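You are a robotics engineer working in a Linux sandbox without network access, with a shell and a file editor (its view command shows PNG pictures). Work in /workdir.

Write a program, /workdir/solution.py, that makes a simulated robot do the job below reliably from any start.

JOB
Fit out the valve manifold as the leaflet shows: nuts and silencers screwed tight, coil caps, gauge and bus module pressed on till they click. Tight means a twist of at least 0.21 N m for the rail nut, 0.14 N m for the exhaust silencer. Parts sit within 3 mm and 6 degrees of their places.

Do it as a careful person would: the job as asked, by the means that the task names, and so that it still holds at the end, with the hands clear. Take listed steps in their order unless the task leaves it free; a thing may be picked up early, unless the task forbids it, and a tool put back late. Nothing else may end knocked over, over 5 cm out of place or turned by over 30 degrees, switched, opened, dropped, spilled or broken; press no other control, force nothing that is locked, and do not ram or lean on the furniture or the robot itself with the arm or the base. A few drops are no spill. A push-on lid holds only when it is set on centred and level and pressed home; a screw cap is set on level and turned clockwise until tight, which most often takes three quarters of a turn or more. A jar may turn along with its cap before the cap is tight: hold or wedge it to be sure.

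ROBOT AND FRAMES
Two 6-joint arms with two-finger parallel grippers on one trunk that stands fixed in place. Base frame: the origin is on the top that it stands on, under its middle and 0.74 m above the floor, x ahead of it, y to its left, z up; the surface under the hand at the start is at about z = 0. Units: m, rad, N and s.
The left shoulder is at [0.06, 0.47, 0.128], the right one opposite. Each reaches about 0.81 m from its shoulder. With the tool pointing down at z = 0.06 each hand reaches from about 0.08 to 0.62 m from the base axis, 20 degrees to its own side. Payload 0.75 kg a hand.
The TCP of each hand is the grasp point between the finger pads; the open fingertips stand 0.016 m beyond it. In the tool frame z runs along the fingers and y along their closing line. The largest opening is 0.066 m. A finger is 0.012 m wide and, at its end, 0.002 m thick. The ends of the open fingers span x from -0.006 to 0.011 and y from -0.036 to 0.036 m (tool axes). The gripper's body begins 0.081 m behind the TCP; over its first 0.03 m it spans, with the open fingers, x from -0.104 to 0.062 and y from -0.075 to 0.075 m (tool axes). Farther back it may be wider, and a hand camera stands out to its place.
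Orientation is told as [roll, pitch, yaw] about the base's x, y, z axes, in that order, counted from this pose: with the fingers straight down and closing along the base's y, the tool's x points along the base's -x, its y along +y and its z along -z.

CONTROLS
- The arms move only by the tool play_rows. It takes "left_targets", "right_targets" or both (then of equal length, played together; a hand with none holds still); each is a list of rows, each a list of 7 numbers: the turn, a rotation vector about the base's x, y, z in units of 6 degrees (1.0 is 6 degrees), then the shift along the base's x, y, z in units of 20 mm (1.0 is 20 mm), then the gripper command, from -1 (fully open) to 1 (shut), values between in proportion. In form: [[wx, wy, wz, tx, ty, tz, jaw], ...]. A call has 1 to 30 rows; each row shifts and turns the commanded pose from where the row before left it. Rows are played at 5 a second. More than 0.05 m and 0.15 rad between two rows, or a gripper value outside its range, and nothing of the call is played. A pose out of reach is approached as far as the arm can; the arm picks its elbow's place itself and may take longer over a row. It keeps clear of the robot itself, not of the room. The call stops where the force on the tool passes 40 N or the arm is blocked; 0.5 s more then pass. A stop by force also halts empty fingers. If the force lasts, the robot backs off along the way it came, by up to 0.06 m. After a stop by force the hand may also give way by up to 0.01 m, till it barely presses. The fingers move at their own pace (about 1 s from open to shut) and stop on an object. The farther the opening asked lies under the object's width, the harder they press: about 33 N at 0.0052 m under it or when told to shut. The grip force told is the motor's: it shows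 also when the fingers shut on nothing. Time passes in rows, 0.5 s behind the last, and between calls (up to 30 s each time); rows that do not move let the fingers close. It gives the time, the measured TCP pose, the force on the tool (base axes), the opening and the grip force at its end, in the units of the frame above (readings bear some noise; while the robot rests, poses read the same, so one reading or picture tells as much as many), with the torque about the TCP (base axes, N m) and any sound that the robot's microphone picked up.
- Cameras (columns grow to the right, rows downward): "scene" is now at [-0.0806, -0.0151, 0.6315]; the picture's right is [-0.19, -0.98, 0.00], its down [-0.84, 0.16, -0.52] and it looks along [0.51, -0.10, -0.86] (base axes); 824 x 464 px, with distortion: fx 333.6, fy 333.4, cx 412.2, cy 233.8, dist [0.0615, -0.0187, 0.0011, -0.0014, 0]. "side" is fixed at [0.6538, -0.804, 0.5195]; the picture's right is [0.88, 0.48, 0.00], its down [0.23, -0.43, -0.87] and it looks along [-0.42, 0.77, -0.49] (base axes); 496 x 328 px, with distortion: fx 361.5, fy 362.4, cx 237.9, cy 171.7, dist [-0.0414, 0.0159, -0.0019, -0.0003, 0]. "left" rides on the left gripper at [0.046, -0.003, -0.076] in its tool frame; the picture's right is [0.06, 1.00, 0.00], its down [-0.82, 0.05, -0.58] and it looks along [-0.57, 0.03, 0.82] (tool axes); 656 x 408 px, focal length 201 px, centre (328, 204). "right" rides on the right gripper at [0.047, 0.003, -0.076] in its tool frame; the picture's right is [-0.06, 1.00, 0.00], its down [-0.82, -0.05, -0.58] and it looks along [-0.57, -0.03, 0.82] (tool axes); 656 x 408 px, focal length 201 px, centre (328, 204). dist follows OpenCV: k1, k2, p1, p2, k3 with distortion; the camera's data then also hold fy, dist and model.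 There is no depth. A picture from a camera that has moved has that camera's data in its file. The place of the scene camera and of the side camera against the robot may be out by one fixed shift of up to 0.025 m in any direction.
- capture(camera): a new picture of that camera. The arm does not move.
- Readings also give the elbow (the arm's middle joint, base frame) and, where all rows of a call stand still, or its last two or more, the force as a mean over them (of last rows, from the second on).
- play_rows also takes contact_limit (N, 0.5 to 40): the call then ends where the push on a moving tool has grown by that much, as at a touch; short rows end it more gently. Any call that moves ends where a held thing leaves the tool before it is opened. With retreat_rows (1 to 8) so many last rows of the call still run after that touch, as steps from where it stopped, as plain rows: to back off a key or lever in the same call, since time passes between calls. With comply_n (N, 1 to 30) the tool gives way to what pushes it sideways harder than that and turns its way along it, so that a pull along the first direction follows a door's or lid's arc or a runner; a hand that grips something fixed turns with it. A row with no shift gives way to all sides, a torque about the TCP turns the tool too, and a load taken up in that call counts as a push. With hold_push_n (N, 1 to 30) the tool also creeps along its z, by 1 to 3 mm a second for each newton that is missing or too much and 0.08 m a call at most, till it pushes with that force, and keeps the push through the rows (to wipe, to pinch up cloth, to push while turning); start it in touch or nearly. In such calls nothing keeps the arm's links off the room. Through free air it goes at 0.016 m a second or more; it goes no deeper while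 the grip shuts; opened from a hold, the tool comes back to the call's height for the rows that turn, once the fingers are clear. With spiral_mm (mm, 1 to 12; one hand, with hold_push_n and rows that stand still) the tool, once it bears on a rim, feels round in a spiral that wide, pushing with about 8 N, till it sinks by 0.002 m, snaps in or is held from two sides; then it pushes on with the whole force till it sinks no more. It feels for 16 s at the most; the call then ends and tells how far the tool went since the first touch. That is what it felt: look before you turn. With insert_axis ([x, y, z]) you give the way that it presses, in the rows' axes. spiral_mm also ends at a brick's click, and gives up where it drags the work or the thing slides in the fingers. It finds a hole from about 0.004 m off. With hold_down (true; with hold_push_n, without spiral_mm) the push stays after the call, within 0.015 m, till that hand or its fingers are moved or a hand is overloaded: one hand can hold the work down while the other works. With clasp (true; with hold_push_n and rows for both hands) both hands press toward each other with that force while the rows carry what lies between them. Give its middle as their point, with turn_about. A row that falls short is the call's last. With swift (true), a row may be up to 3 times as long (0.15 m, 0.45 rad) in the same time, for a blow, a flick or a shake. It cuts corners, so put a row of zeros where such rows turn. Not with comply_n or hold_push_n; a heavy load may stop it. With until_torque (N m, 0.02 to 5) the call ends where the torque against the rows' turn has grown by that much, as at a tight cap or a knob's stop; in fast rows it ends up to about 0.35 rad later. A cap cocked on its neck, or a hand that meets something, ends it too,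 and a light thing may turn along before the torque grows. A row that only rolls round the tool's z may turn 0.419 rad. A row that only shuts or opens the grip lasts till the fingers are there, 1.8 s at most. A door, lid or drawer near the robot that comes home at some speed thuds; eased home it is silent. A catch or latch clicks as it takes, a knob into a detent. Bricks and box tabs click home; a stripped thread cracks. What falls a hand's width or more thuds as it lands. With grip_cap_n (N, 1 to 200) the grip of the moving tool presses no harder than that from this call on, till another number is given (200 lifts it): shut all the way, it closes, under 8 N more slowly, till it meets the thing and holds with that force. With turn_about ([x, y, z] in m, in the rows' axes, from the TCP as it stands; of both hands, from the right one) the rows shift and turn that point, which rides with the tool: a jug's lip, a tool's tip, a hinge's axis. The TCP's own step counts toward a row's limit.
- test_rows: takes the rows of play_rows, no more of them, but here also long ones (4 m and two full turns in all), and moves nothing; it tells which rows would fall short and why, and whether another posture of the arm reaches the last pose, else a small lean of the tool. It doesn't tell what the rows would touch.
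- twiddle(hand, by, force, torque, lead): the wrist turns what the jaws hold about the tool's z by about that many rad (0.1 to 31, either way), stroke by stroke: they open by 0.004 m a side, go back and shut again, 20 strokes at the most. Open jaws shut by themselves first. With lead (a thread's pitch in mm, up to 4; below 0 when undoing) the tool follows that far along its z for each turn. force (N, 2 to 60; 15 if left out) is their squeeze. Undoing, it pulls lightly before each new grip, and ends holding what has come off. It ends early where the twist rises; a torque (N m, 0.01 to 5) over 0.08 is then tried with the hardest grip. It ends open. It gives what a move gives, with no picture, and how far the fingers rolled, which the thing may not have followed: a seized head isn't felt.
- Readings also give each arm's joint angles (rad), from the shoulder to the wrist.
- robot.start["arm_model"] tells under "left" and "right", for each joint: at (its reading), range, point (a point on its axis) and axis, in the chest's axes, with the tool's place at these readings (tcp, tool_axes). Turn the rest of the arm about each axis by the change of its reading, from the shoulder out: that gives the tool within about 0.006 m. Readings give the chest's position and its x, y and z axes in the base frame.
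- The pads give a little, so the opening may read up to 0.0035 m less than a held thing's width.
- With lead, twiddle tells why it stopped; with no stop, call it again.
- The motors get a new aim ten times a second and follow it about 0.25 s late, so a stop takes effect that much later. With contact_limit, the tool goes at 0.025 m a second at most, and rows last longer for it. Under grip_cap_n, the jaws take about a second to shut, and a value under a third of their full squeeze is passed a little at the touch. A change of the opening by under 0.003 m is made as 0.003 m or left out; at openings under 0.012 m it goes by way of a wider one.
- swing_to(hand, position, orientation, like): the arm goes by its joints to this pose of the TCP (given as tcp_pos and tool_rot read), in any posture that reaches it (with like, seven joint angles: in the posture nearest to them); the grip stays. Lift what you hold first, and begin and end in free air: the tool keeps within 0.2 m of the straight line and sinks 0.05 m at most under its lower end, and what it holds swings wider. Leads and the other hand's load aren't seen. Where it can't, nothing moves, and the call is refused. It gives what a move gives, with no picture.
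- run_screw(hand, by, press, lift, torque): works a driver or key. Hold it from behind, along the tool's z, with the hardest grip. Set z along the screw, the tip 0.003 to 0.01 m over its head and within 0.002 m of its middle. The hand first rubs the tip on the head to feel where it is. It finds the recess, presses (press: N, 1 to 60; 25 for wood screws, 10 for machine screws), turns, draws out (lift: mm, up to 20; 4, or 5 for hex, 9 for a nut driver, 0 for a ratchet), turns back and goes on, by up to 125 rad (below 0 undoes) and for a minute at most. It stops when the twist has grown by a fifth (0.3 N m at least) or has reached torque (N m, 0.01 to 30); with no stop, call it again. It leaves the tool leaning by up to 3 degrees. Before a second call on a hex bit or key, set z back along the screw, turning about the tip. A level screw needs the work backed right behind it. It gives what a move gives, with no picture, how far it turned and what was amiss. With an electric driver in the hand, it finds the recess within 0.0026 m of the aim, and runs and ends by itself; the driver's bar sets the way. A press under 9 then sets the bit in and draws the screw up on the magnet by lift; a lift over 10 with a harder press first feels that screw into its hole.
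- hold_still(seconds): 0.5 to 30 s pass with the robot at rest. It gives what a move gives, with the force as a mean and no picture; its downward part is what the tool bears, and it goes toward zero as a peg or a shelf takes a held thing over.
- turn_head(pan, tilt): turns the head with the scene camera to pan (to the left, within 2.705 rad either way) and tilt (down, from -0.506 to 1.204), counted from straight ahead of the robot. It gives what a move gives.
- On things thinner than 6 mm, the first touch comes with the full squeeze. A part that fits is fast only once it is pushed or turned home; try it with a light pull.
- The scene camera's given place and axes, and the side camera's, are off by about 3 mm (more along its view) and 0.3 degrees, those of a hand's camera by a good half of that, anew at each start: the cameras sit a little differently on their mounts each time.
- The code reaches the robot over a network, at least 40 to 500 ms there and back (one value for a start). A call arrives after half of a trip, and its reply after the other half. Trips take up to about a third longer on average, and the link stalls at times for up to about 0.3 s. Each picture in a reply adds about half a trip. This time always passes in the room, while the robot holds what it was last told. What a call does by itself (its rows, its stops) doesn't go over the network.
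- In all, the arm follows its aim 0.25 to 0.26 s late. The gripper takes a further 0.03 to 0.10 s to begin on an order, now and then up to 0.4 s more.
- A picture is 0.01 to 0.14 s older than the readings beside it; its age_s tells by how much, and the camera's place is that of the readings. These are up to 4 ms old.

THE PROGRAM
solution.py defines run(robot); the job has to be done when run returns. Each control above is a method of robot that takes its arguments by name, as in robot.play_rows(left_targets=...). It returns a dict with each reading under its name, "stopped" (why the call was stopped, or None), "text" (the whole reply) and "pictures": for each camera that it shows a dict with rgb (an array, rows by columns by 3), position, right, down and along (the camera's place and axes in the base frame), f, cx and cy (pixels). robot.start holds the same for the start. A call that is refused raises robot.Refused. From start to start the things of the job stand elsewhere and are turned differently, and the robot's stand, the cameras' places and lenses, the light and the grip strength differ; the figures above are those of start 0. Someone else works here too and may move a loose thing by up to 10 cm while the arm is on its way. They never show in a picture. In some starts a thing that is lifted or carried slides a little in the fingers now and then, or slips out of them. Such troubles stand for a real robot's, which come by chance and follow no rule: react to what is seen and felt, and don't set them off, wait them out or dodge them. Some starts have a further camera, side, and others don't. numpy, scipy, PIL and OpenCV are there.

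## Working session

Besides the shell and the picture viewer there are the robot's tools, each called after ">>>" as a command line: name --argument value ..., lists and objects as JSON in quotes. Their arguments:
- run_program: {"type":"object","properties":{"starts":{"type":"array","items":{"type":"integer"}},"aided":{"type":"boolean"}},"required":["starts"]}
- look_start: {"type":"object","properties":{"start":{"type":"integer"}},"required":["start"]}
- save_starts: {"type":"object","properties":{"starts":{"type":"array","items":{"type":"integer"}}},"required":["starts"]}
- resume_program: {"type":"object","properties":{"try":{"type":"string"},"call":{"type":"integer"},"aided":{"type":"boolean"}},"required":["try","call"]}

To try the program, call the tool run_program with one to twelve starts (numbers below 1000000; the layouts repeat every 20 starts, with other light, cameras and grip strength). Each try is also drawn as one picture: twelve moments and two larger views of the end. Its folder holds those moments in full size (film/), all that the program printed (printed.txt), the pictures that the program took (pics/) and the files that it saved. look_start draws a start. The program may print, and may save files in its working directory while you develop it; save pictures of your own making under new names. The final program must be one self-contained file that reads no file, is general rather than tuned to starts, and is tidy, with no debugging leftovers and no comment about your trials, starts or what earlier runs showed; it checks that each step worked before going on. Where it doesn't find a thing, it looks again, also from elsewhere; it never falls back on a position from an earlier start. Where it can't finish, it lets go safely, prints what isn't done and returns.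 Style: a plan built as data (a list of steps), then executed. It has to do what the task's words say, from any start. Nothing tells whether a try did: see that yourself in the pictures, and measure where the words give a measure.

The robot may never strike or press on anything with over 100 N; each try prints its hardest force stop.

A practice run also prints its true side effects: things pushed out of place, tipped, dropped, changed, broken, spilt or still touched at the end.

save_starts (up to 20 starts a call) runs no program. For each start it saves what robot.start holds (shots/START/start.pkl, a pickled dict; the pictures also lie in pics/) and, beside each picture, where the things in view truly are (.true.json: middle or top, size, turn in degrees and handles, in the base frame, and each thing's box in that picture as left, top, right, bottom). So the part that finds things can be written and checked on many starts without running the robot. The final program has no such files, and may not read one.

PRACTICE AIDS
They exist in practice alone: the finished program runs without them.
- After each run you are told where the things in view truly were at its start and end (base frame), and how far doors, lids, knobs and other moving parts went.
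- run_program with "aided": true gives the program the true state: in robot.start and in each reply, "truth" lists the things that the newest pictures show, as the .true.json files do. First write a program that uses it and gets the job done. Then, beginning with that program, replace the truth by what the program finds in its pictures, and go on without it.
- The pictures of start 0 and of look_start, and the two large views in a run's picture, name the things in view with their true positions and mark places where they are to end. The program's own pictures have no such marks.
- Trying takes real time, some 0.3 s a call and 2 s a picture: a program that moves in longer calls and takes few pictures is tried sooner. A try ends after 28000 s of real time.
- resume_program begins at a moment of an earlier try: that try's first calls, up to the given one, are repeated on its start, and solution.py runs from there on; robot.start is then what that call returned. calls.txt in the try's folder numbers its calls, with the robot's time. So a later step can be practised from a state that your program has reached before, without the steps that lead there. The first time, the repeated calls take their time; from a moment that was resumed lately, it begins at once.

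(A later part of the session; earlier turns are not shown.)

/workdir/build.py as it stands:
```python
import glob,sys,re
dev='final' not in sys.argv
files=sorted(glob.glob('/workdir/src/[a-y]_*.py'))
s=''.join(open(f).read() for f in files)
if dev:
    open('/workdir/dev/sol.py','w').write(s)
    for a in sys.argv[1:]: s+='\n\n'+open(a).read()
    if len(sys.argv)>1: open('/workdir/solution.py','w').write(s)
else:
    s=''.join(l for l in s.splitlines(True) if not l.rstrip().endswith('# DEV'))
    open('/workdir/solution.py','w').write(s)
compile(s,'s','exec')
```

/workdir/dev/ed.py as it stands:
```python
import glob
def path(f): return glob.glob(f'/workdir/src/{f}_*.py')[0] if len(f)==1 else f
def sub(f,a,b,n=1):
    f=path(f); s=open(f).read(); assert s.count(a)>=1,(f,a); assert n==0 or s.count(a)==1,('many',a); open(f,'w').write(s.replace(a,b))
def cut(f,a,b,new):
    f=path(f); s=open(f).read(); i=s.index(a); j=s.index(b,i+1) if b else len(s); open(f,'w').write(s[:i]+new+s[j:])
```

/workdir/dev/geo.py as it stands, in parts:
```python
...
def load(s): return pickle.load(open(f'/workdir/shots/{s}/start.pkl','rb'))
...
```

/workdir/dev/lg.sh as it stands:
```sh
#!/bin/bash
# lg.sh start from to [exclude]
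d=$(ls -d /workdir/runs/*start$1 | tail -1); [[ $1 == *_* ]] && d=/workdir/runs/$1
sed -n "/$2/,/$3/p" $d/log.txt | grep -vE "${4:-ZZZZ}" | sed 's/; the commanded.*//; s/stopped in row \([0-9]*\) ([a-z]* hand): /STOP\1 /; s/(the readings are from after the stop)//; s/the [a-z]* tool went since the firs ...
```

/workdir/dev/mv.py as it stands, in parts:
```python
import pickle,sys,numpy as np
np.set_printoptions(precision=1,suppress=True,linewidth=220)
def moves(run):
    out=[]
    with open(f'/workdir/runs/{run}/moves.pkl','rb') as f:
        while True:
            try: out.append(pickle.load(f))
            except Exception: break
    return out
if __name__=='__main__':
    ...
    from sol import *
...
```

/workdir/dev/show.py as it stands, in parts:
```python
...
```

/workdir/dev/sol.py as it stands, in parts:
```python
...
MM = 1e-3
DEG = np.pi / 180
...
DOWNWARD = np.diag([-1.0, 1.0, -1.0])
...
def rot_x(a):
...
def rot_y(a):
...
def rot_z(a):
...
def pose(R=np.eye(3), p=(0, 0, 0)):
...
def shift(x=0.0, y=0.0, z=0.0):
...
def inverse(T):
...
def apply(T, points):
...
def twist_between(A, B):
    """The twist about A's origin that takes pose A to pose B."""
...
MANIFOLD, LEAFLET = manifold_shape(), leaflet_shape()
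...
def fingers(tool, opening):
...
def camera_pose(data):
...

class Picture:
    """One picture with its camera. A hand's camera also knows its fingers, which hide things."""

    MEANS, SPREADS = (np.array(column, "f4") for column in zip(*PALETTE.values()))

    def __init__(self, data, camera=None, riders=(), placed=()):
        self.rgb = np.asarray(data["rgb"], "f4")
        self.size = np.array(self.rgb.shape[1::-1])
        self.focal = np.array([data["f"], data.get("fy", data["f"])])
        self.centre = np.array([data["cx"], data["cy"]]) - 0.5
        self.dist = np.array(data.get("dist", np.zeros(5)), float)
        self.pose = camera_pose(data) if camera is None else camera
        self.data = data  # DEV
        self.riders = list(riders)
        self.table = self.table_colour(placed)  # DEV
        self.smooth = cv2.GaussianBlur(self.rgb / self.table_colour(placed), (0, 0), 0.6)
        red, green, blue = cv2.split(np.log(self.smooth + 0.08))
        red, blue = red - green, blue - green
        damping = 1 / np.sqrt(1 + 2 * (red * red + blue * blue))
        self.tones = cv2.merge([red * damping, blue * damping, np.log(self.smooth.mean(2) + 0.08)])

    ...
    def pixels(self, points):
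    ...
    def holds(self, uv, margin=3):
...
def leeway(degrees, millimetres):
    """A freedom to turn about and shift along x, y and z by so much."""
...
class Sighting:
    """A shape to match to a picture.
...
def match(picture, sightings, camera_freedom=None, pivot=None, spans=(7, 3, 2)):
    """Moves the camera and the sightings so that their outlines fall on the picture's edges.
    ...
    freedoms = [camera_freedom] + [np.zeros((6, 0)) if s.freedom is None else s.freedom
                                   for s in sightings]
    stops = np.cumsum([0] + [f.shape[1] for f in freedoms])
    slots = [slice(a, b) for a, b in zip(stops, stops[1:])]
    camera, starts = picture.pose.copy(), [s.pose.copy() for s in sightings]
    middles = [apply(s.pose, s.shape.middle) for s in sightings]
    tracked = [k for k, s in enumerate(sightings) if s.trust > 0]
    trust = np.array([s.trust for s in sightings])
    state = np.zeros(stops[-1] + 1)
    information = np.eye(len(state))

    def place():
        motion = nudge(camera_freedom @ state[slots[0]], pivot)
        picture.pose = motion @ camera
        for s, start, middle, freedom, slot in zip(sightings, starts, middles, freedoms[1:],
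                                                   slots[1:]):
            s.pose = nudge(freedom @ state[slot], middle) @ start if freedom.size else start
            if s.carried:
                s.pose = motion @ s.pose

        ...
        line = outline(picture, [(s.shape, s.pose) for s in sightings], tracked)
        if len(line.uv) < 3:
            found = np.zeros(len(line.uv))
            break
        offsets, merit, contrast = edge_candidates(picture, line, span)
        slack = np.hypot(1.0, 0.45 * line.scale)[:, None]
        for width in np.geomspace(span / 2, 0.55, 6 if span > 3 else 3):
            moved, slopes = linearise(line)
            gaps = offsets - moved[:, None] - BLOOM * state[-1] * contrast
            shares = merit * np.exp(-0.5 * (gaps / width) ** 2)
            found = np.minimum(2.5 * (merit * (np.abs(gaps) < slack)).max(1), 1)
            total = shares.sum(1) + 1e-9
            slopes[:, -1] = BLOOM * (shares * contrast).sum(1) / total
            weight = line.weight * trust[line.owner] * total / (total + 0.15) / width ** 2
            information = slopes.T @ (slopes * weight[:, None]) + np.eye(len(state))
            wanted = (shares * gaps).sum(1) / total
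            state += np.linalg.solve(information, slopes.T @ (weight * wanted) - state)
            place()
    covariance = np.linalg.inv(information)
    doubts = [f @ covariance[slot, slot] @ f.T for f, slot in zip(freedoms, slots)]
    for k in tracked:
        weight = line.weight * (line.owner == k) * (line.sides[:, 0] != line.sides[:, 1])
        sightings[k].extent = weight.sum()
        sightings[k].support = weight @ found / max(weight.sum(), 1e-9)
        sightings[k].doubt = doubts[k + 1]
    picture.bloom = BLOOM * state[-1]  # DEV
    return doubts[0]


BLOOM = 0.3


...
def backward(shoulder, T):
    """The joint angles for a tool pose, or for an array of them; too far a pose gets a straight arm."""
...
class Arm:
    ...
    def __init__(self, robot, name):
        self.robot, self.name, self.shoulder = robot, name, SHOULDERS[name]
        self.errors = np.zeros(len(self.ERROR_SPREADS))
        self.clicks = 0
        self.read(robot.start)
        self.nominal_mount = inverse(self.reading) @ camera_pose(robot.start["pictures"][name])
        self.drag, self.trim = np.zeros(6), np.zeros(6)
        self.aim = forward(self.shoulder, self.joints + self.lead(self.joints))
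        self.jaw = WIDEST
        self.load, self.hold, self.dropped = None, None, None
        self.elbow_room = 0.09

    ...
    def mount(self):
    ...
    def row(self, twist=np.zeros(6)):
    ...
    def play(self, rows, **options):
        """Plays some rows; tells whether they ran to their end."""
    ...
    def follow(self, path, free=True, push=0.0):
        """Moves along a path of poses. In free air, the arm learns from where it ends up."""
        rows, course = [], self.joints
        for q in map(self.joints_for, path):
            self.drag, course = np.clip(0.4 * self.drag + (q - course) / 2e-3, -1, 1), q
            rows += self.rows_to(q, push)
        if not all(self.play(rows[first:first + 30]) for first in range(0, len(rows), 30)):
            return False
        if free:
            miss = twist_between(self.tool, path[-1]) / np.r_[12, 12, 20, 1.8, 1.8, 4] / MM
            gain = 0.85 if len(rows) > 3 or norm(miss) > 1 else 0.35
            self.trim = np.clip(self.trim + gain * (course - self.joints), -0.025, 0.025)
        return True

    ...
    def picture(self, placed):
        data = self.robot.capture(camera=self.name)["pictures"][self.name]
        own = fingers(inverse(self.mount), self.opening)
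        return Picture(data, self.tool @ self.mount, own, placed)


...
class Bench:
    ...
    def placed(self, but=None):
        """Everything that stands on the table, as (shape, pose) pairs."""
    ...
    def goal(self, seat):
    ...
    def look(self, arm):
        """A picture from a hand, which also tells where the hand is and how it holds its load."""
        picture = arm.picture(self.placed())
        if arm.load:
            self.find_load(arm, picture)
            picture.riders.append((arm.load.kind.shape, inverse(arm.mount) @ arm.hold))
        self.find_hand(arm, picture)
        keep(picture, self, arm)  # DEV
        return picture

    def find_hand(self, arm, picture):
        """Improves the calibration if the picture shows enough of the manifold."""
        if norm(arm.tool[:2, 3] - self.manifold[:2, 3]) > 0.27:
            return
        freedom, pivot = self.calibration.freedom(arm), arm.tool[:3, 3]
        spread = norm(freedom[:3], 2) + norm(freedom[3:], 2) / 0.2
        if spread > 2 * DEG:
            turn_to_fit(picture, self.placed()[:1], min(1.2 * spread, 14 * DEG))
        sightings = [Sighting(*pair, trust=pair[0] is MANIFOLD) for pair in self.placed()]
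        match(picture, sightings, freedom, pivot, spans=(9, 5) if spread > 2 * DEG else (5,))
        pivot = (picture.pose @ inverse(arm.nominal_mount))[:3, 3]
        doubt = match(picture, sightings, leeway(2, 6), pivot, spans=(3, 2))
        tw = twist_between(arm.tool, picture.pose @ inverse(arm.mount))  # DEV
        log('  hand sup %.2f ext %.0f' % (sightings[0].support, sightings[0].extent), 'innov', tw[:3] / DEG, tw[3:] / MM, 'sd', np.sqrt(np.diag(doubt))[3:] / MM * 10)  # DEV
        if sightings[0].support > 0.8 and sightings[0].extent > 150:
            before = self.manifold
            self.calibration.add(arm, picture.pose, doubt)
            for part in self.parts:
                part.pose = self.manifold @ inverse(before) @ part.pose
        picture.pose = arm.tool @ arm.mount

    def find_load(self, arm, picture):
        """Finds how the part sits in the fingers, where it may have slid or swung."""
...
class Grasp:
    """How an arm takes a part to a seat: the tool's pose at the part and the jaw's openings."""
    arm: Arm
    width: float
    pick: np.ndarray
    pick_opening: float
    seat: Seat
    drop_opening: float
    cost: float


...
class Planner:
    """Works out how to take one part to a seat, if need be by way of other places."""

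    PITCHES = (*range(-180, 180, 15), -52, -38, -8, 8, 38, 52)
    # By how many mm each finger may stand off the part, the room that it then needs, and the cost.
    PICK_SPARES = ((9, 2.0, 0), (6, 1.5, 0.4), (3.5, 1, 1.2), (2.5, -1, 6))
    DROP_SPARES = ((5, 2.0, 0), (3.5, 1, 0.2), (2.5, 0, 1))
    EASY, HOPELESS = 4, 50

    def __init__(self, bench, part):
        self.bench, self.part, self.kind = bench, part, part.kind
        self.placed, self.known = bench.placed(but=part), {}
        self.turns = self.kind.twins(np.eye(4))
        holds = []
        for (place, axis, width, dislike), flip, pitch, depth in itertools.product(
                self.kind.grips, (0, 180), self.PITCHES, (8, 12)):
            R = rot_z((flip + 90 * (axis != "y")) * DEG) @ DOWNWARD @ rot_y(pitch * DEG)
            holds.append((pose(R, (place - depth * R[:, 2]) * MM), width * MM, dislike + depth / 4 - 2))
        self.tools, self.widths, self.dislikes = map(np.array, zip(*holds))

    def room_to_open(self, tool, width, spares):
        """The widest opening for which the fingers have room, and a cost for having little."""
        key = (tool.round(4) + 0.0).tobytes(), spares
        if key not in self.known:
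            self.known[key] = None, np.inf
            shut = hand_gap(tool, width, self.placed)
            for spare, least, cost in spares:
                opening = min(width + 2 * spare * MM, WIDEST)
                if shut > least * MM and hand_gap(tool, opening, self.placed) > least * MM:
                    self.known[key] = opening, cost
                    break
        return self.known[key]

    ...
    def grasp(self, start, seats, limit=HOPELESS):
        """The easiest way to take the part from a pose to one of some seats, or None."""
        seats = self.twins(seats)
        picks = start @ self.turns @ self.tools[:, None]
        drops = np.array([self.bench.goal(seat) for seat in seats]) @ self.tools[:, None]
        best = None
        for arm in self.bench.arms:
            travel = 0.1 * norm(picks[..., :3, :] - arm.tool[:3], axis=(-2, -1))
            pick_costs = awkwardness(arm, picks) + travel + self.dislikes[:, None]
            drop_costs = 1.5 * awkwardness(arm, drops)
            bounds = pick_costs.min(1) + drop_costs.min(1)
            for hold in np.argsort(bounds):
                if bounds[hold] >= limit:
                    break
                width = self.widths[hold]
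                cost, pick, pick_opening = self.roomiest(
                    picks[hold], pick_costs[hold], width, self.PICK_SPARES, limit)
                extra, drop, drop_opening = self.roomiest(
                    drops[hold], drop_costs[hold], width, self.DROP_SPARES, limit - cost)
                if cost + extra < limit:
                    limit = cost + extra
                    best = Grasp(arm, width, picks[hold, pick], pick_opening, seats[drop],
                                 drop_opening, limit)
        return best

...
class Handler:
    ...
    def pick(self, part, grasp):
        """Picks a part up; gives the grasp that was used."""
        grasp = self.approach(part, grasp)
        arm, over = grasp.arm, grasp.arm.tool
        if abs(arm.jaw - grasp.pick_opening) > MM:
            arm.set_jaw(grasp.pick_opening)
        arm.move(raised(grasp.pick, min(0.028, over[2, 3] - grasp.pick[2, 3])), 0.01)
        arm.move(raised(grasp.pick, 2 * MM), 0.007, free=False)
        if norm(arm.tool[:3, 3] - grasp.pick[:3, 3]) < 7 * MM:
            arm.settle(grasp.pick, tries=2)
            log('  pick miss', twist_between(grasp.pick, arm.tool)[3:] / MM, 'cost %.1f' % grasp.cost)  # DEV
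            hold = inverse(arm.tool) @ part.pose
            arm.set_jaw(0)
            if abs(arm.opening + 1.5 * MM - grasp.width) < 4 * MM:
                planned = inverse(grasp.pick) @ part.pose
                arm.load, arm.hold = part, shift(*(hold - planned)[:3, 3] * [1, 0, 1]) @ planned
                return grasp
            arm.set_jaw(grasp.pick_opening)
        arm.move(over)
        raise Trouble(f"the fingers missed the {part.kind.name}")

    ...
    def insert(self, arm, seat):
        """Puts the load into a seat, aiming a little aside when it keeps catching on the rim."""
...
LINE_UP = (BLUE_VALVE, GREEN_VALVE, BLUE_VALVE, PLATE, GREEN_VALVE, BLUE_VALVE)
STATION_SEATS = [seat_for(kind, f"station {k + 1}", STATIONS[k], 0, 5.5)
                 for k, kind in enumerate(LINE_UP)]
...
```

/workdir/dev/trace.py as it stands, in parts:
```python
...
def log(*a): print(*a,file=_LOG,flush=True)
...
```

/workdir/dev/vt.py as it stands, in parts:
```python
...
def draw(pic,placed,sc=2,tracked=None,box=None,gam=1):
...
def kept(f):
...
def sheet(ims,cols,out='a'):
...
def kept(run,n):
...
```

```bash
cd /workdir && dev/lg.sh 20 "===== set on blue valve (station 1" "===== set on green" "pic|hand sup"; grep -E "=====|hover|lowered|confirm|TROUBLE|choose|rail" runs/015_start20/log.txt | sed 's/  */ /g' | cut -c1-150 | head -70
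```

```text
===== set on blue valve (station 1)
 choose left cost 0.7 station 1 [305.3 197.9 0.4] slant 8
84.5 l n11 [308. 198.6 76.3] F [3. -2. 5.] Mz -0.04 op 38.1/0
 check blue valve 0.84 d=0.14 [306.6 197. -0.2] moved [1.3 -0.9 -0.6] lean 1
 check blue valve 0.91 d=0.19 [399.3 153. 0.] moved [1.1 -1.3 -0.4] lean 0
 check green valve 0.89 d=0.22 [217. 46.3 0.] moved [-0.6 -1.8 -0.4] lean 0
86.7 l n2 [306.9 196.1 56.3] F [2. -1. 6.] Mz 0.07 op 38.1/0
88.5 l n4 [307. 195.6 30.2] F [2. -3. 6.] Mz -0.04 op 38.1/0
89.7 l n1 [306.7 196.3 27.5] F [-1. 1. 4.] Mz 0.03 op 38.1/0
90.8 l n1 [307.6 196.4 29.3] F [8. -11. -4.] Mz -0.02 op 38.1/0
92.2 l n1 [307.9 196.8 30.] F [8. -8. 0.] Mz -0.01 op 19.0/28
96.0 l n13 [317.9 -14. 82.5] F [19. -29. 2.] Mz -0.03 op 19.0/28
 load sup 0.92>0.92 ext 147 change [-0.3 0.7 -0.2] [0.8 0.2 0.8]
98.0 l n1 [318.1 -15.6 75.4] F [17. -28. 2.] Mz 0.02 op 19.0/28
 load sup 0.91>0.91 ext 147 change [-0.2 0. -0.1] [0. 0.2 0.2]
100.0 l n1 [317.4 -15.7 71.2] F [14. -24. 2.] Mz -0.02 op 19.0/29
 load sup 0.88>0.88 ext 147 change [-0.2 -0.1 -0.] [0.1 0.1 0.3]
101.9 l n1 [317.5 -16.3 68.3] F [8. -15. 3.] Mz -0.07 op 19.0/28
103.0 l n1 [318.2 -15.7 66.9] F [-2. 3. 2.] Mz -0.01 op 19.0/28
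104.2 l n1 [319.1 -15.5 65.6] F [-14. 25. -5.] Mz 0.03 op 19.0/28
105.3 l n1 [318.9 -15. 63.9] F [16. -27. -0.] Mz 0.02 op 19.0/28
106.5 l n1 [317.6 -15.7 65.8] F [8. -11. -4.] Mz -0.03 op 19.0/28
107.6 l n1 [317.8 -15.7 65.7] F [14. -22. 2.] Mz -0.02 op 19.0/28
 hover r[0.2 0. 0.1] t[0.3 -0.5 7.] slant 7
108.9 l n1 [318.8 -15.1 62.5] F [2. -6. 4.] Mz -0.02 op 19.0/28
 down r[-0.2 -0.2 0.2] t[-0.2 0.2 3.9] to 4.5
110.0 l n1 [318.4 -14.8 59.9] F [-1. 2. 4.] Mz 0.04 op 19.0/28
 down r[-0.2 0.1 -0.1] t[-0.7 -0.2 1.2] to 1.0
111.2 l n1 [318.4 -15.2 58.5] F [2. -2. 9.] Mz 0.02 op 19.0/28
 down r[-0.1 0.1 -0.1] t[-0.3 -0.1 -0.2] to -2.5
 load sup 0.84>0.84 ext 147 change [0. -0.1 0.2] [-0.1 -0. -0.2]
 lowered blue valve True r[0. 0.1 -0.3] t[-0.2 0.1 -0.2] ([0.315, -0.015, 0.047], -90.0, 1, [0.028, 0.067])
113.5 l n1 [318.3 -15.3 58.3] F [1. -1. -2.] Mz -0.02 op 19.0/28
114.9 l n1 [318.3 -15.5 58.6] F [2. -1. -2.] Mz -0.02 op 27.2/0
116.4 l n3 [318.1 -15.9 97.9] F [-11. 18. -6.] Mz 0.02 op 27.2/0
 locate blue valve 0.89 r[1.3 0.8 0.1] t[-0.4 1. -4.1] ([0.315, -0.015, 0.047], -90.0, 0, [0.028, 0.066])
 confirm station 1 True r[1.3 0.9 -0.1] t[-0.6 1.1 -4.3]
===== set on green valve (station 2)
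===== get bearings
 found rail nut 0.68 [375.9 228.8 0.4] lean 0
 found rail nut 0.66 [473.8 66.8 0.4] lean 0
 found clamp rail 0.85 [ 430.1 -164. 0.4] lean 0
===== set on blue valve (station 1)
 choose left cost 0.7 station 1 [305.3 197.9 0.4] slant 8
 hover r[0.2 0. 0.1] t[ 0.3 -0.5 7. ] slant 7
 lowered blue valve True r[ 0. 0.1 -0.3] t[-0.2 0.1 -0.2] ([0.315, -0.015, 0.047], -90.0, 1, [0.028, 0.067])
 confirm station 1 True r[ 1.3 0.9 -0.1] t[-0.6 1.1 -4.3]
===== set on green valve (station 2)
 choose right cost 1.1 station 2 [218. 46.7 -0.2] slant 0
 hover r[ 0.1 0.2 -0.1] t[0.5 0.1 6.7] slant 1
 lowered green valve False r[0.1 0. 0.1] t[-0. 0.1 6.4] ([0.315, -0.048, 0.055], -90.0, 1, [0.035, 0.074])
 hover r[0.2 0.2 0. ] t[-0.9 0.4 7.5] slant 1
 lowered green valve True r[ 0. -1. 0.3] t[ 1. -0.3 -1.3] ([0.315, -0.049, 0.047], -90.0, 0, [0.028, 0.066])
 confirm station 2 True r[ 0.3 -0.6 0.8] t[ 1. -0.2 -2. ]
===== set on blue valve (station 3)
 choose left cost 1.8 station 3 [130.1 172.8 -0.2] slant 15
 hover r[-0. 0.2 -0.1] t[-0.2 0.2 10.4] slant 17
 lowered blue valve True r[-0.4 0.3 0.3] t[ 0.3 -0.1 0.1] ([0.315, -0.082, 0.048], -90.0, 2, [0.028, 0.067])
 confirm station 3 True r[-0.2 0.1 0.5] t[ 1.7 -0.2 -2.7]
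===== set on blanking plate (station 4)
 choose left cost 3.1 the table [160.6 343.2 -0.1] slant 15
 hover r[-0.3 0.3 -0.1] t[-0.6 -0.6 2.3] slant 11
 lowered blanking plate True r[ 0.4 -0.1 -0.2] t[0.9 1.2 0.1] ([0.12, -0.063, 0.018], -120.0, 0, [0.001, 0.035])
 choose right cost 1.1 station 4 [120.6 -63.2 -0.6] slant 1
TROUBLE the blanking plate is not where it was
===== set on blanking plate (station 4)
 choose left cost 1.8 the table [102.1 -2.5 -0.5] slant 15
 hover r[0.2 0.1 0.1] t[-0.6 1.2 3.7] slant 15
 lowered blanking plate True r[-0.1 0.2 0.1] t[-0. -0.2 -0.7] ([0.119, -0.062, 0.017], -120.0, 0, [0.0, 0.034])
 choose right cost 0.9 station 4 [119.4 -60.8 -0.9] slant 0
 hover r[ 0.2 -0.1 -0.2] t[-0. 0.6 6.7] slant 0
 lowered blanking plate True r[0.1 1.2 0.1] t[-0.9 -0. -0.9] ([0.315, -0.117, 0.045], -90.0, 0, [0.028, 0.062])
 confirm station 4 True r[-0.3 1.2 -0.3] t[-0.9 -0.1 -1.1]
===== set on green valve (station 5)
 choose right cost 0.9 station 5 [153.4 26.7 -1.4] slant 1
 hover r[ 0.1 -0. -0.1] t[-0.1 0.4 8.6] slant 0
 lowered green valve True r[-0.4 0. -0. ] t[-0.4 -1.1 -1.3] ([0.315, -0.151, 0.047], -90.0, 1, [0.028, 0.066])
 confirm station 5 True r[-0.5 0.8 0.1] t[-0.6 -0.6 -1.7]
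===== set on blue valve (station 6)
 choose left cost 1.3 the table [399.4 153.5 -0.7] slant 0
 check rail nut 0.63 d=0.21 [473.7 66.7 -0.3] moved [-0.2 -0.5 0. ] lean 0
 hover r[-0.3 -0. -0.1] t[-0.2 -0.5 3. ] slant 0
 lowered blue valve True r[-0.1 0.3 -0.1] t[-1.1 0.8 -0.8] ([0.14, -0.053, 0.019], -180.0, 0, [0.0, 0.038])
 choose right cost 0.9 station 6 [141.2 -52.1 -1.4] slant 1
 hover r[0.1 0.1 0. ] t[ 0.3 -0. 10. ] slant 1
 lowered blue valve True r[-0. 0.6 0.1] t[-0.2 0. -0.3] ([0.315, -0.185, 0.047], -90.0, 1, [0.028, 0.067])
 confirm station 6 True r[ 0.1 0.5 -0.3] t[-0.4 0.2 -1.6]
===== inspect blue valve (station 1), green valve (station 2), blue valve (station 3), blanking plate (station 4), green valve (station 5), blue valve
 confirm station 1 True r[1.8 0.1 0. ] t[ 0.3 1.6 -2.1]
 confirm station 2 True r[0.5 0.5 0.2] t[ 0.4 0.5 -2. ]
 confirm station 3 True r[ 0.7 -0.9 1. ] t[ 1.5 0.4 -1.3]
 confirm station 4 True r[ 0.5 0. -0. ] t[ 0.1 0.1 -1.2]
 confirm station 5 True r[0.7 0.1 0.4] t[ 0.4 0.5 -1.4]
 confirm station 6 True r[ 0.4 -0.6 0.5] t[ 1.5 0.4 -2.4]
===== set on clamp rail (the studs)
TROUBLE no clamp rail was found that can be gripped
===== set on clamp rail (the studs)
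 check rail nut 0.65 d=0.32 [473.7 66.3 -0.7] moved [-0.3 -0.5 -0.1] lean 0
 found clamp rail 0.80 [ 430.3 -163.4 -1.3] lean 1
TROUBLE no clamp rail was found that can be gripped
===== set on clamp rail (the studs)
 check rail nut 0.63 d=0.31 [474.4 67.9 -0.6] moved [0.2 1. 0.1] lean 0
 found clamp rail 0.82 [ 430.8 -162.1 -1.6] lean 1
TROUBLE no clamp rail was found that can be gripped
===== set on clamp rail (the studs)
 check rail nut 0.65 d=0.32 [474.3 67.4 -0.7] moved [-0. 0.3 -0. ] lean 0
 found clamp rail 0.84 [ 430.9 -162.6 -1.5] lean 1
TROUBLE no clamp rail was found that can be gripped
```

```bash
cd /workdir && dev/lg.sh 20 "===== set on green valve (station 2" "===== set on blue" "check| n1 " | cut -c1-130; cat > dev/t28.py <<'E'
from vt import *
run=sys.argv[1];ims=[]
for n,k in eval(sys.argv[2]):
    pic=kept(run,n);b=pic.b;seat=STATION_SEATS[k];G=b.goal(seat)
    u=pic.pixels(apply(G,seat.kind.shape.middle)).astype(int)
    pl=[(seat.kind.shape,G),b.placed()[0]]
    ims.append(draw(pic,pl,4,box=(u[0]-50,u[1]-60,u[0]+50,u[1]+60),gam=.8))
sheet(ims,3)
E
grep -B1 locate runs/015_start20/log.txt | grep pic | head -9 | tr '\n' ' '
```

```text
===== set on green valve (station 2)
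 choose right cost 1.1 station 2 [218. 46.7 -0.2] slant 0
122.1 l n18 [358.1 446.3 253.3] F [3. -1. -2.] Mz -0.01 op 27.2/0
127.0 r n19 [221. 47.6 74.8] F [1. 3. 5.] Mz -0.04 op 66.0/0
 hand sup 0.88 ext 262 innov [-0.1 0.3 -0.1] [-0.9 -0.5 -2.1] sd [1.9 2.3 2.9]
 pic 18 cpu 17
129.4 r n2 [217.7 49.1 54.3] F [3. 5. 5.] Mz -0.04 op 66.0/0
131.1 r n4 [217.9 48.8 27.9] F [1. 5. 5.] Mz 0.04 op 66.0/0
 pick miss [-0.7 0.3 0.5] cost 1.1
139.9 r n17 [315.3 -46.4 78.1] F [2. 3. 5.] Mz -0.02 op 51.0/28
 load sup 0.94>0.94 ext 203 change [0.4 -0.2 0.1] [0.5 -0.2 -0.1]
 hand sup 0.98 ext 420 innov [0.1 0.2 -0.] [-0.3 0. -0.4] sd [1. 0.5 0.6]
 pic 19 cpu 18
 load sup 0.90>0.90 ext 204 change [-0.1 0. -0.1] [-0. 0. 0.6]
 hand sup 0.98 ext 408 innov [0.1 -0.1 -0.1] [0.4 -0.3 1.3] sd [0.9 0.5 0.6]
 pic 20 cpu 18
 load sup 0.78>0.78 ext 204 change [-0.1 -0. -0.2] [-0.1 0.1 -0.4]
 hand sup 0.98 ext 412 innov [-0.1 0.2 0.] [0.2 0.1 -0.6] sd [0.9 0.5 0.6]
 pic 21 cpu 19
 hover r[0.1 0.2 -0.1] t[0.5 0.1 6.7] slant 1
 down r[0.2 0.2 -0.1] t[0.1 0.3 7.] to 4.5
 down r[0.1 0.3 -0.1] t[-0. 0.1 6.2] to 1.0
 load sup 0.68>0.68 ext 205 change [-0. -0.3 -0.2] [0. 0. -0.1]
 hand sup 0.96 ext 430 innov [-0. -0. 0.1] [0.2 0. 0.5] sd [0.8 0.5 0.6]
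 pic 22 cpu 19
 lowered green valve False r[0.1 0. 0.1] t[-0. 0.1 6.4] ([0.315, -0.048, 0.055], -90.0, 1, [0.035, 0.074])
 load sup 0.92>0.92 ext 203 change [0.2 0.3 0.4] [0.1 -0.1 0.1]
 hand sup 0.98 ext 410 innov [0. 0.1 -0.] [0.2 0.1 2.] sd [1.2 0.6 0.7]
 pic 23 cpu 19
 load sup 0.94>0.94 ext 203 change [0.1 -0. 0.2] [-0. 0.1 -0.1]
 hand sup 0.98 ext 408 innov [-0.1 0. 0.] [0. -0. -1.3] sd [1. 0.5 0.6]
 pic 24 cpu 20
 load sup 0.76>0.76 ext 203 change [-0.1 0. -0.2] [0. -0. 0.2]
 hand sup 0.98 ext 417 innov [0. -0. 0.1] [-0.1 0.2 0.1] sd [0.9 0.5 0.6]
 pic 25 cpu 20
 hover r[0.2 0.2 0.] t[-0.9 0.4 7.5] slant 1
 down r[-0.1 -0.1 -0.] t[0.8 -0.6 3.4] to 4.5
 down r[-0.1 -0.1 -0.] t[0.5 -0.4 1.4] to 1.0
 down r[-0.2 -0.1 0.] t[0.7 -0.4 -1.5] to -2.5
 load sup 0.64>0.64 ext 170 change [-0.2 -0.9 -0.3] [-0.4 0.1 -0.2]
 hand sup 0.87 ext 417 innov [0.1 -0. -0.] [0.1 0.3 0.4] sd [0.7 0.6 0.5]
 pic 26 cpu 21
 lowered green valve True r[0. -1. 0.3] t[1. -0.3 -1.3] ([0.315, -0.049, 0.047], -90.0, 0, [0.028, 0.066])
178.1 r n4 [314.9 -49. 100.3] F [0. -1. -7.] Mz 0.00 op 62.2/0
 hand sup 0.99 ext 457 innov [0. -0.1 0.] [-0.1 -0.4 0.8] sd [1.6 0.7 0.8]
 pic 27 cpu 21
 locate green valve 0.70 r[0.3 0.3 0.4] t[-0. 0.1 -0.7] ([0.315, -0.049, 0.047], -90.0, 0, [0.028, 0.066])
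 confirm station 2 True r[0.3 -0.6 0.8] t[1. -0.2 -2.]
===== set on blue valve (station 3)
  pic 17 cpu 17   pic 27 cpu 21   pic 33 cpu 23   pic 39 cpu 26   pic 47 cpu 30   pic 53 cpu 33   pic 59 cpu 36   pic 65 cpu 39   pic 71 cpu 41 
```

```bash
cd /workdir/dev && python t28.py 015_start20 "[(17,0),(27,1),(33,2)]" && cp ../v/a.png ../v/b.png && python show.py 2 2 20:19,22:180,40,480,300
```

```text
(no output)
```

View /workdir/v/b.png

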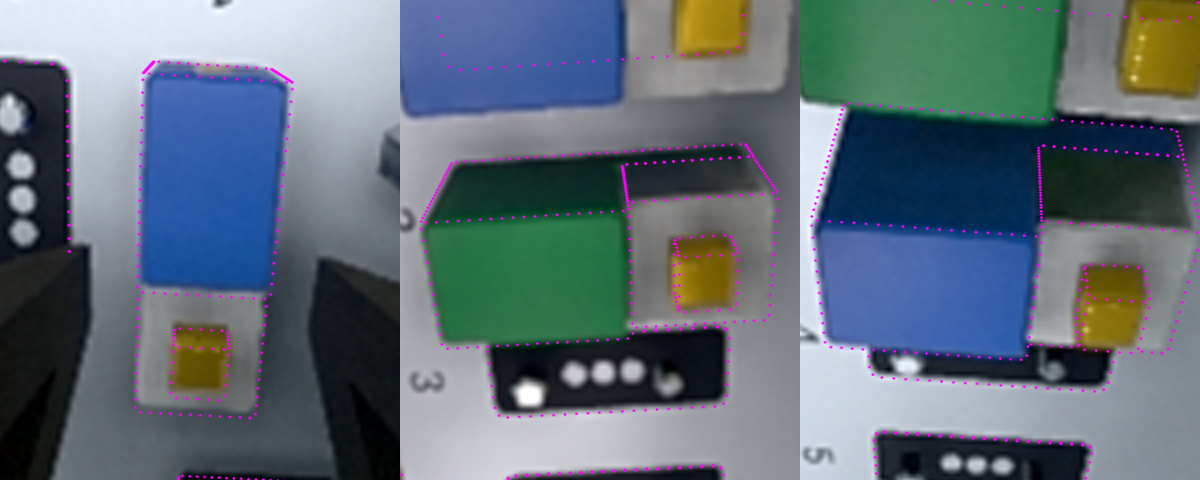

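View /workdir/v/a.png

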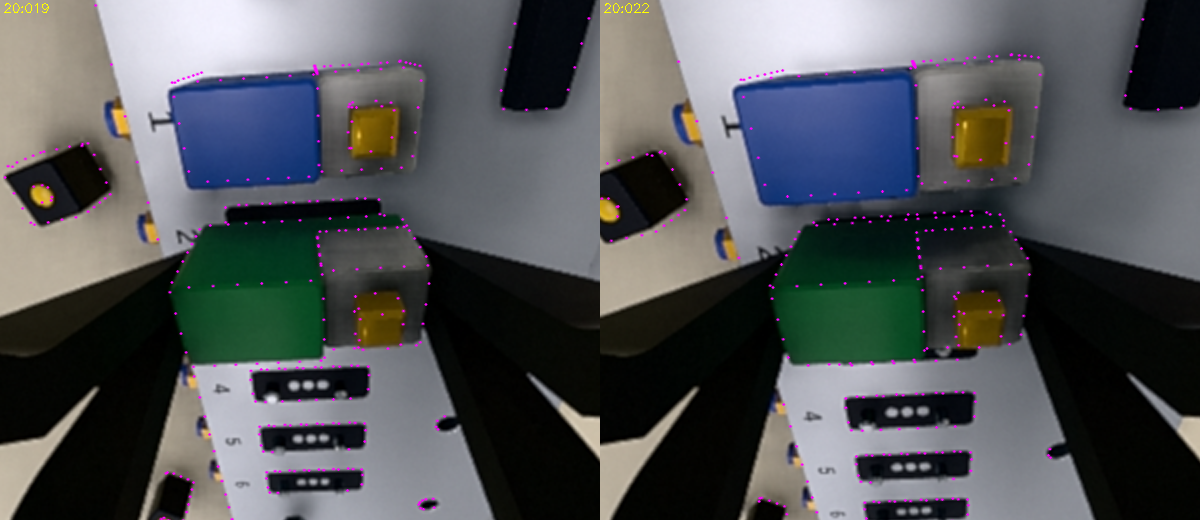

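```bash
cd /workdir/dev && cat > t29.py <<'E'
from vt import *
from mv import moves
import re
run=sys.argv[1]
M=moves(run); k=-1; out=[]
for l in open(f'../runs/{run}/log.txt'):
    if re.match(r'[\d.]+ [lr] n',l): k+=1
    m=re.match(r'  pic (\d+)',l)
    if m and int(sys.argv[2])<=int(m[1])<=int(sys.argv[3]):
        pic=kept(run,int(m[1]))
        if 'arm' not in pic.d: continue
        mv=M[k];a=mv['arm']
        C=camera_pose(pic.d['data']);mount=inverse(mv['reading'])@C
        P0=pic.pose.copy()
        ss=[Sighting(*p,trust=p[0] is MANIFOLD) for p in pic.b.placed()]
        piv=pic.d['tool'][:3,3]
        for _ in range(2): match(pic,ss,leeway(2,6),piv,spans=(3,2))
        tw=twist_between(pic.d['tool'],pic.pose@inverse(P0)@pic.d['tool'])
        print(m[1],a,len(mv['rows']),mount[:3,3]*1e3,'age',pic.d['data'].get('age_s'),'bloom %.2f sup %.2f ext %.0f'%(pic.bloom,ss[0].support,ss[0].extent),'res',tw[:3]/DEG,tw[3:]/MM)
E
OMP_NUM_THREADS=1 python t29.py 015_start20 13 34
```

```text
13 left 13 [ 46.7  -2.  -76.5] age 0.096 bloom -0.29 sup 0.96 ext 589 res [ 0. -0.  0.] [-0.1  0.2  0. ]
14 left 1 [ 47.2  -2.4 -76.3] age 0.106 bloom -0.27 sup 0.96 ext 589 res [ 0.  -0.1 -0. ] [-0.3 -0.2  0. ]
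15 left 1 [ 46.6  -2.1 -76.4] age 0.106 bloom -0.29 sup 0.95 ext 581 res [-0.  0.  0.] [ 0.1  0.2 -0.1]
16 left 1 [ 46.3  -2.4 -76.4] age 0.087 bloom -0.23 sup 0.93 ext 538 res [-0.   0.   0.1] [ 0.2 -0.1 -0.2]
17 left 3 [ 47.1  -2.  -79.9] age 0.086 bloom -0.30 sup 0.97 ext 611 res [-0.1  0.  -0. ] [ 0.2 -0.1  2.2]
18 right 19 [ 47.1   1.8 -75. ] age 0.104 bloom -0.56 sup 0.87 ext 262 res [-0.   0.1 -0.2] [0.2 0.2 0.1]
19 right 17 [ 46.3   1.7 -75.4] age 0.091 bloom -0.50 sup 0.98 ext 420 res [ 0.1  0.2 -0. ] [-0.2  0.1 -0.2]
20 right 1 [ 45.7   2.  -76.8] age 0.107 bloom -0.47 sup 0.98 ext 408 res [ 0.1 -0.  -0. ] [ 0.3 -0.2  0.6]
21 right 1 [ 46.    2.2 -75.7] age 0.11 bloom -0.46 sup 0.98 ext 412 res [-0.   0.1 -0. ] [ 0.2  0.  -0.2]
22 right 1 [ 46.    2.  -76.3] age 0.095 bloom -0.45 sup 0.96 ext 430 res [-0.  -0.   0.1] [0.1 0.  0.3]
23 right 1 [ 46.4   2.3 -77.9] age 0.104 bloom -0.47 sup 0.98 ext 410 res [ 0.   0.1 -0. ] [0.2 0.1 1.5]
24 right 1 [ 46.    1.8 -75.1] age 0.103 bloom -0.46 sup 0.98 ext 408 res [-0.  0.  0.] [ 0.  -0.  -0.7]
25 right 1 [ 46.4   1.8 -75.9] age 0.096 bloom -0.45 sup 0.98 ext 417 res [ 0.  -0.   0.1] [-0.1  0.2  0.1]
26 right 1 [ 46.2   2.2 -76.4] age 0.111 bloom -0.50 sup 0.87 ext 417 res [ 0. -0. -0.] [0.  0.2 0.3]
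27 right 4 [ 46.1   1.9 -76.8] age 0.1 bloom -0.46 sup 0.99 ext 457 res [ 0.  -0.1  0. ] [-0.1 -0.4  0.6]
28 left 14 [ 47.4  -2.7 -75.4] age 0.104 bloom -0.28 sup 0.87 ext 130 res [-0.2  0.1 -0.2] [ 0.5 -0.8 -1.5]
29 left 16 [ 47.3  -3.2 -75.4] age 0.081 bloom -0.38 sup 0.86 ext 233 res [0.  0.1 0.2] [-0.1 -0.5 -1.1]
30 left 1 [ 47.   -3.1 -77.1] age 0.101 bloom -0.37 sup 0.83 ext 215 res [-0.   0.1  0.1] [-0.  -0.6  0.4]
31 left 1 [ 46.7  -2.6 -76.5] age 0.079 bloom -0.34 sup 0.85 ext 225 res [0.  0.1 0.1] [ 0.1 -0.6 -0.1]
32 left 1 [ 46.9  -2.7 -76.4] age 0.094 bloom -0.42 sup 0.84 ext 237 res [0.  0.2 0. ] [-0.1 -0.2 -0.1]
33 left 3 [ 46.5  -2.7 -78. ] age 0.087 bloom -0.40 sup 0.89 ext 298 res [0.1 0.  0.1] [ 0.  -0.3  0.9]
34 left 16 [ 46.8  -2.4 -75.3] age 0.107 bloom 0.00 sup 0.00 ext 0 res [ 0.  0. -0.] [0. 0. 0.]
```

```bash
cd /workdir && cat > /tmp/e.py <<'E'
import sys; sys.path.insert(0,'/workdir/dev')
from ed import *
sub('e','''        if not all(self.play(rows[first''','''        long, rows = len(rows) > 3, rows + [self.row()] * 3
        if not all(self.play(rows[first''')
sub('e','0.85 if len(rows) > 3 or','0.85 if long or')
sub('e','''        own = fingers(inverse(self.mount), self.opening)
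        return Picture(data, self.tool @ self.mount, own, placed)
''','''        log('  crept', (camera_pose(data) - self.reading @ self.nominal_mount)[:3, 3] / MM)  # DEV
        self.joints = backward(self.shoulder, camera_pose(data) @ inverse(self.nominal_mount))
        own = fingers(inverse(self.mount), self.opening)
        return Picture(data, self.tool @ self.mount, own, placed, self.bloom)
''')
sub('e','''        self.clicks = 0
''','''        self.clicks, self.bloom = 0, BLOOM
''')
sub('d','''class Picture:
    """One picture with its camera. A hand's camera also knows its fingers, which hide things."""
''','''BLOOM = 0.35


class Picture:
    """One picture with its camera. A hand's camera also knows its fingers, which hide things.

    bloom is by how many pixels white spreads into black.
    """
''')
sub('d','riders=(), placed=()):\n','riders=(), placed=(), bloom=BLOOM):\n        self.bloom = bloom\n')
sub('d','''    picture.bloom = BLOOM * state[-1]  # DEV
    return doubts[0]


BLOOM = 0.3
''','''    return doubts[0]
''')
sub('d','''    state = np.zeros(stops[-1] + 1)
''','''    bloom, bloom_freedom = picture.bloom, 0.2 * (camera_freedom.size > 0)
    state = np.zeros(stops[-1] + 1)
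''')
sub('d','''        picture.pose = motion @ camera
''','''        picture.pose, picture.bloom = motion @ camera, bloom + bloom_freedom * state[-1]
''')
sub('d','- BLOOM * state[-1] * contrast','+ picture.bloom * contrast')
sub('d','slopes[:, -1] = BLOOM * (','slopes[:, -1] = -bloom_freedom * (')
sub('g','''        if arm.load:
            self.find_load(arm, picture)
            picture.riders.append((arm.load.kind.shape, inverse(arm.mount) @ arm.hold))
        self.find_hand(arm, picture)
''','''        if arm.load:
            picture.riders.append((arm.load.kind.shape, inverse(arm.mount) @ arm.hold))
        self.find_hand(arm, picture)
        if arm.load:
            picture.riders.pop()
            self.find_load(arm, picture)
''')
sub('g','''            before = self.manifold
''','''            before = self.manifold
            arm.bloom += 0.3 * (picture.bloom - arm.bloom)
''')
sub('g','''        picture.pose = arm.tool @ arm.mount
''','''        picture.pose, picture.bloom = arm.tool @ arm.mount, arm.bloom
''')
sub('h','''    pick: np.ndarray
''','''    hold: np.ndarray
    pick: np.ndarray
''')
sub('h','''"""How an arm takes a part to a seat: the tool's pose at the part and the jaw's openings."""''','''"""How an arm takes a part to a seat; hold is the part's pose in the tool frame."""''')
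cut('h','        holds = []','    def room_to_open','''        holds = []
        for (place, axis, width, dislike), flip, pitch, depth in itertools.product(
                self.kind.grips, (0, 180), self.PITCHES, (8, 12)):
            R = rot_z((flip + 90 * (axis != "y")) * DEG) @ DOWNWARD @ rot_y(pitch * DEG)
            canted = [pose(R @ rot_x(cant), np.array(place) * MM)
                      @ shift(z=-(depth + abs(cant) * (width / 2 + 4)) * MM) for cant in self.CANTS]
            holds.append((canted, width * MM, dislike + depth / 4 - 2))
        self.tools, self.widths, self.dislikes = map(np.array, zip(*holds))

''')
sub('h','''    # By how many mm each''','''    # Beside a wall the fingers come in canted; the part lines up with them as they shut.
    CANTS = np.array([0, -9, 9, -18, 18]) * DEG
    # By how many mm each''')
sub('h','''        picks = start @ self.turns @ self.tools[:, None]
        drops = np.array([self.bench.goal(seat) for seat in seats]) @ self.tools[:, None]
''','''        picks = (start @ self.turns @ self.tools[:, :, None]).reshape(len(self.tools), -1, 4, 4)
        drops = np.array([self.bench.goal(seat) for seat in seats]) @ self.tools[:, :1]
''')
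sub('h','''                    best = Grasp(arm, width, picks[hold, pick], pick_opening, seats[drop],
''','''                    held = inverse(self.turns[pick % len(self.turns)] @ self.tools[hold, 0])
                    best = Grasp(arm, width, held, picks[hold, pick], pick_opening, seats[drop],
''')
sub('i','''            hold = inverse(arm.tool) @ part.pose
''','''            miss = apply(inverse(arm.tool), grasp.pick[:3, 3])
''')
sub('i','''                planned = inverse(grasp.pick) @ part.pose
                arm.load, arm.hold = part, shift(*(hold - planned)[:3, 3] * [1, 0, 1]) @ planned
''','''                arm.load, arm.hold = part, shift(*miss * [1, 0, 1]) @ grasp.hold
''')
sub('k','STATIONS[k], 0, 5.5)','STATIONS[k], 0, 7)')
sub('h','held = inverse(self.turns[pick % len(self.turns)] @ self.tools[hold, 0])','held = inverse(self.tools[hold, 0])')
E
python /tmp/e.py && python build.py dev/trace.py; cd dev; OMP_NUM_THREADS=1 python t15.py | grep -E "X|[4-9]\.[0-9]"
```

```text
0 l0.7 l1.1 l1.8 l2.7* r0.7 l1.0* r6.6 l0.0 r3.2 r0.0 r0.1 r0.1 r0.3 r1.0 r1.5 r2.5 6s
6 l0.7 l1.3 l1.0 l1.5 l1.4 l1.4 r4.4 l0.0 l1.1 r0.1 r0.1 l0.6 l1.3 r1.9 r0.2 r0.7 4s
8 l0.9 r1.1 r0.9 l1.3* l2.8* r4.0 r1.6 l0.0 r4.6 r0.0 r0.7 r0.1 r0.3 r0.3 r2.2 r4.0 9s
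10 l0.7 l0.9 l0.9 l0.9 l0.7 l2.4 l0.2 l0.1 l1.8 r0.0 r0.1 r1.7 r0.4 r0.3 r0.8 r4.7 5s
```

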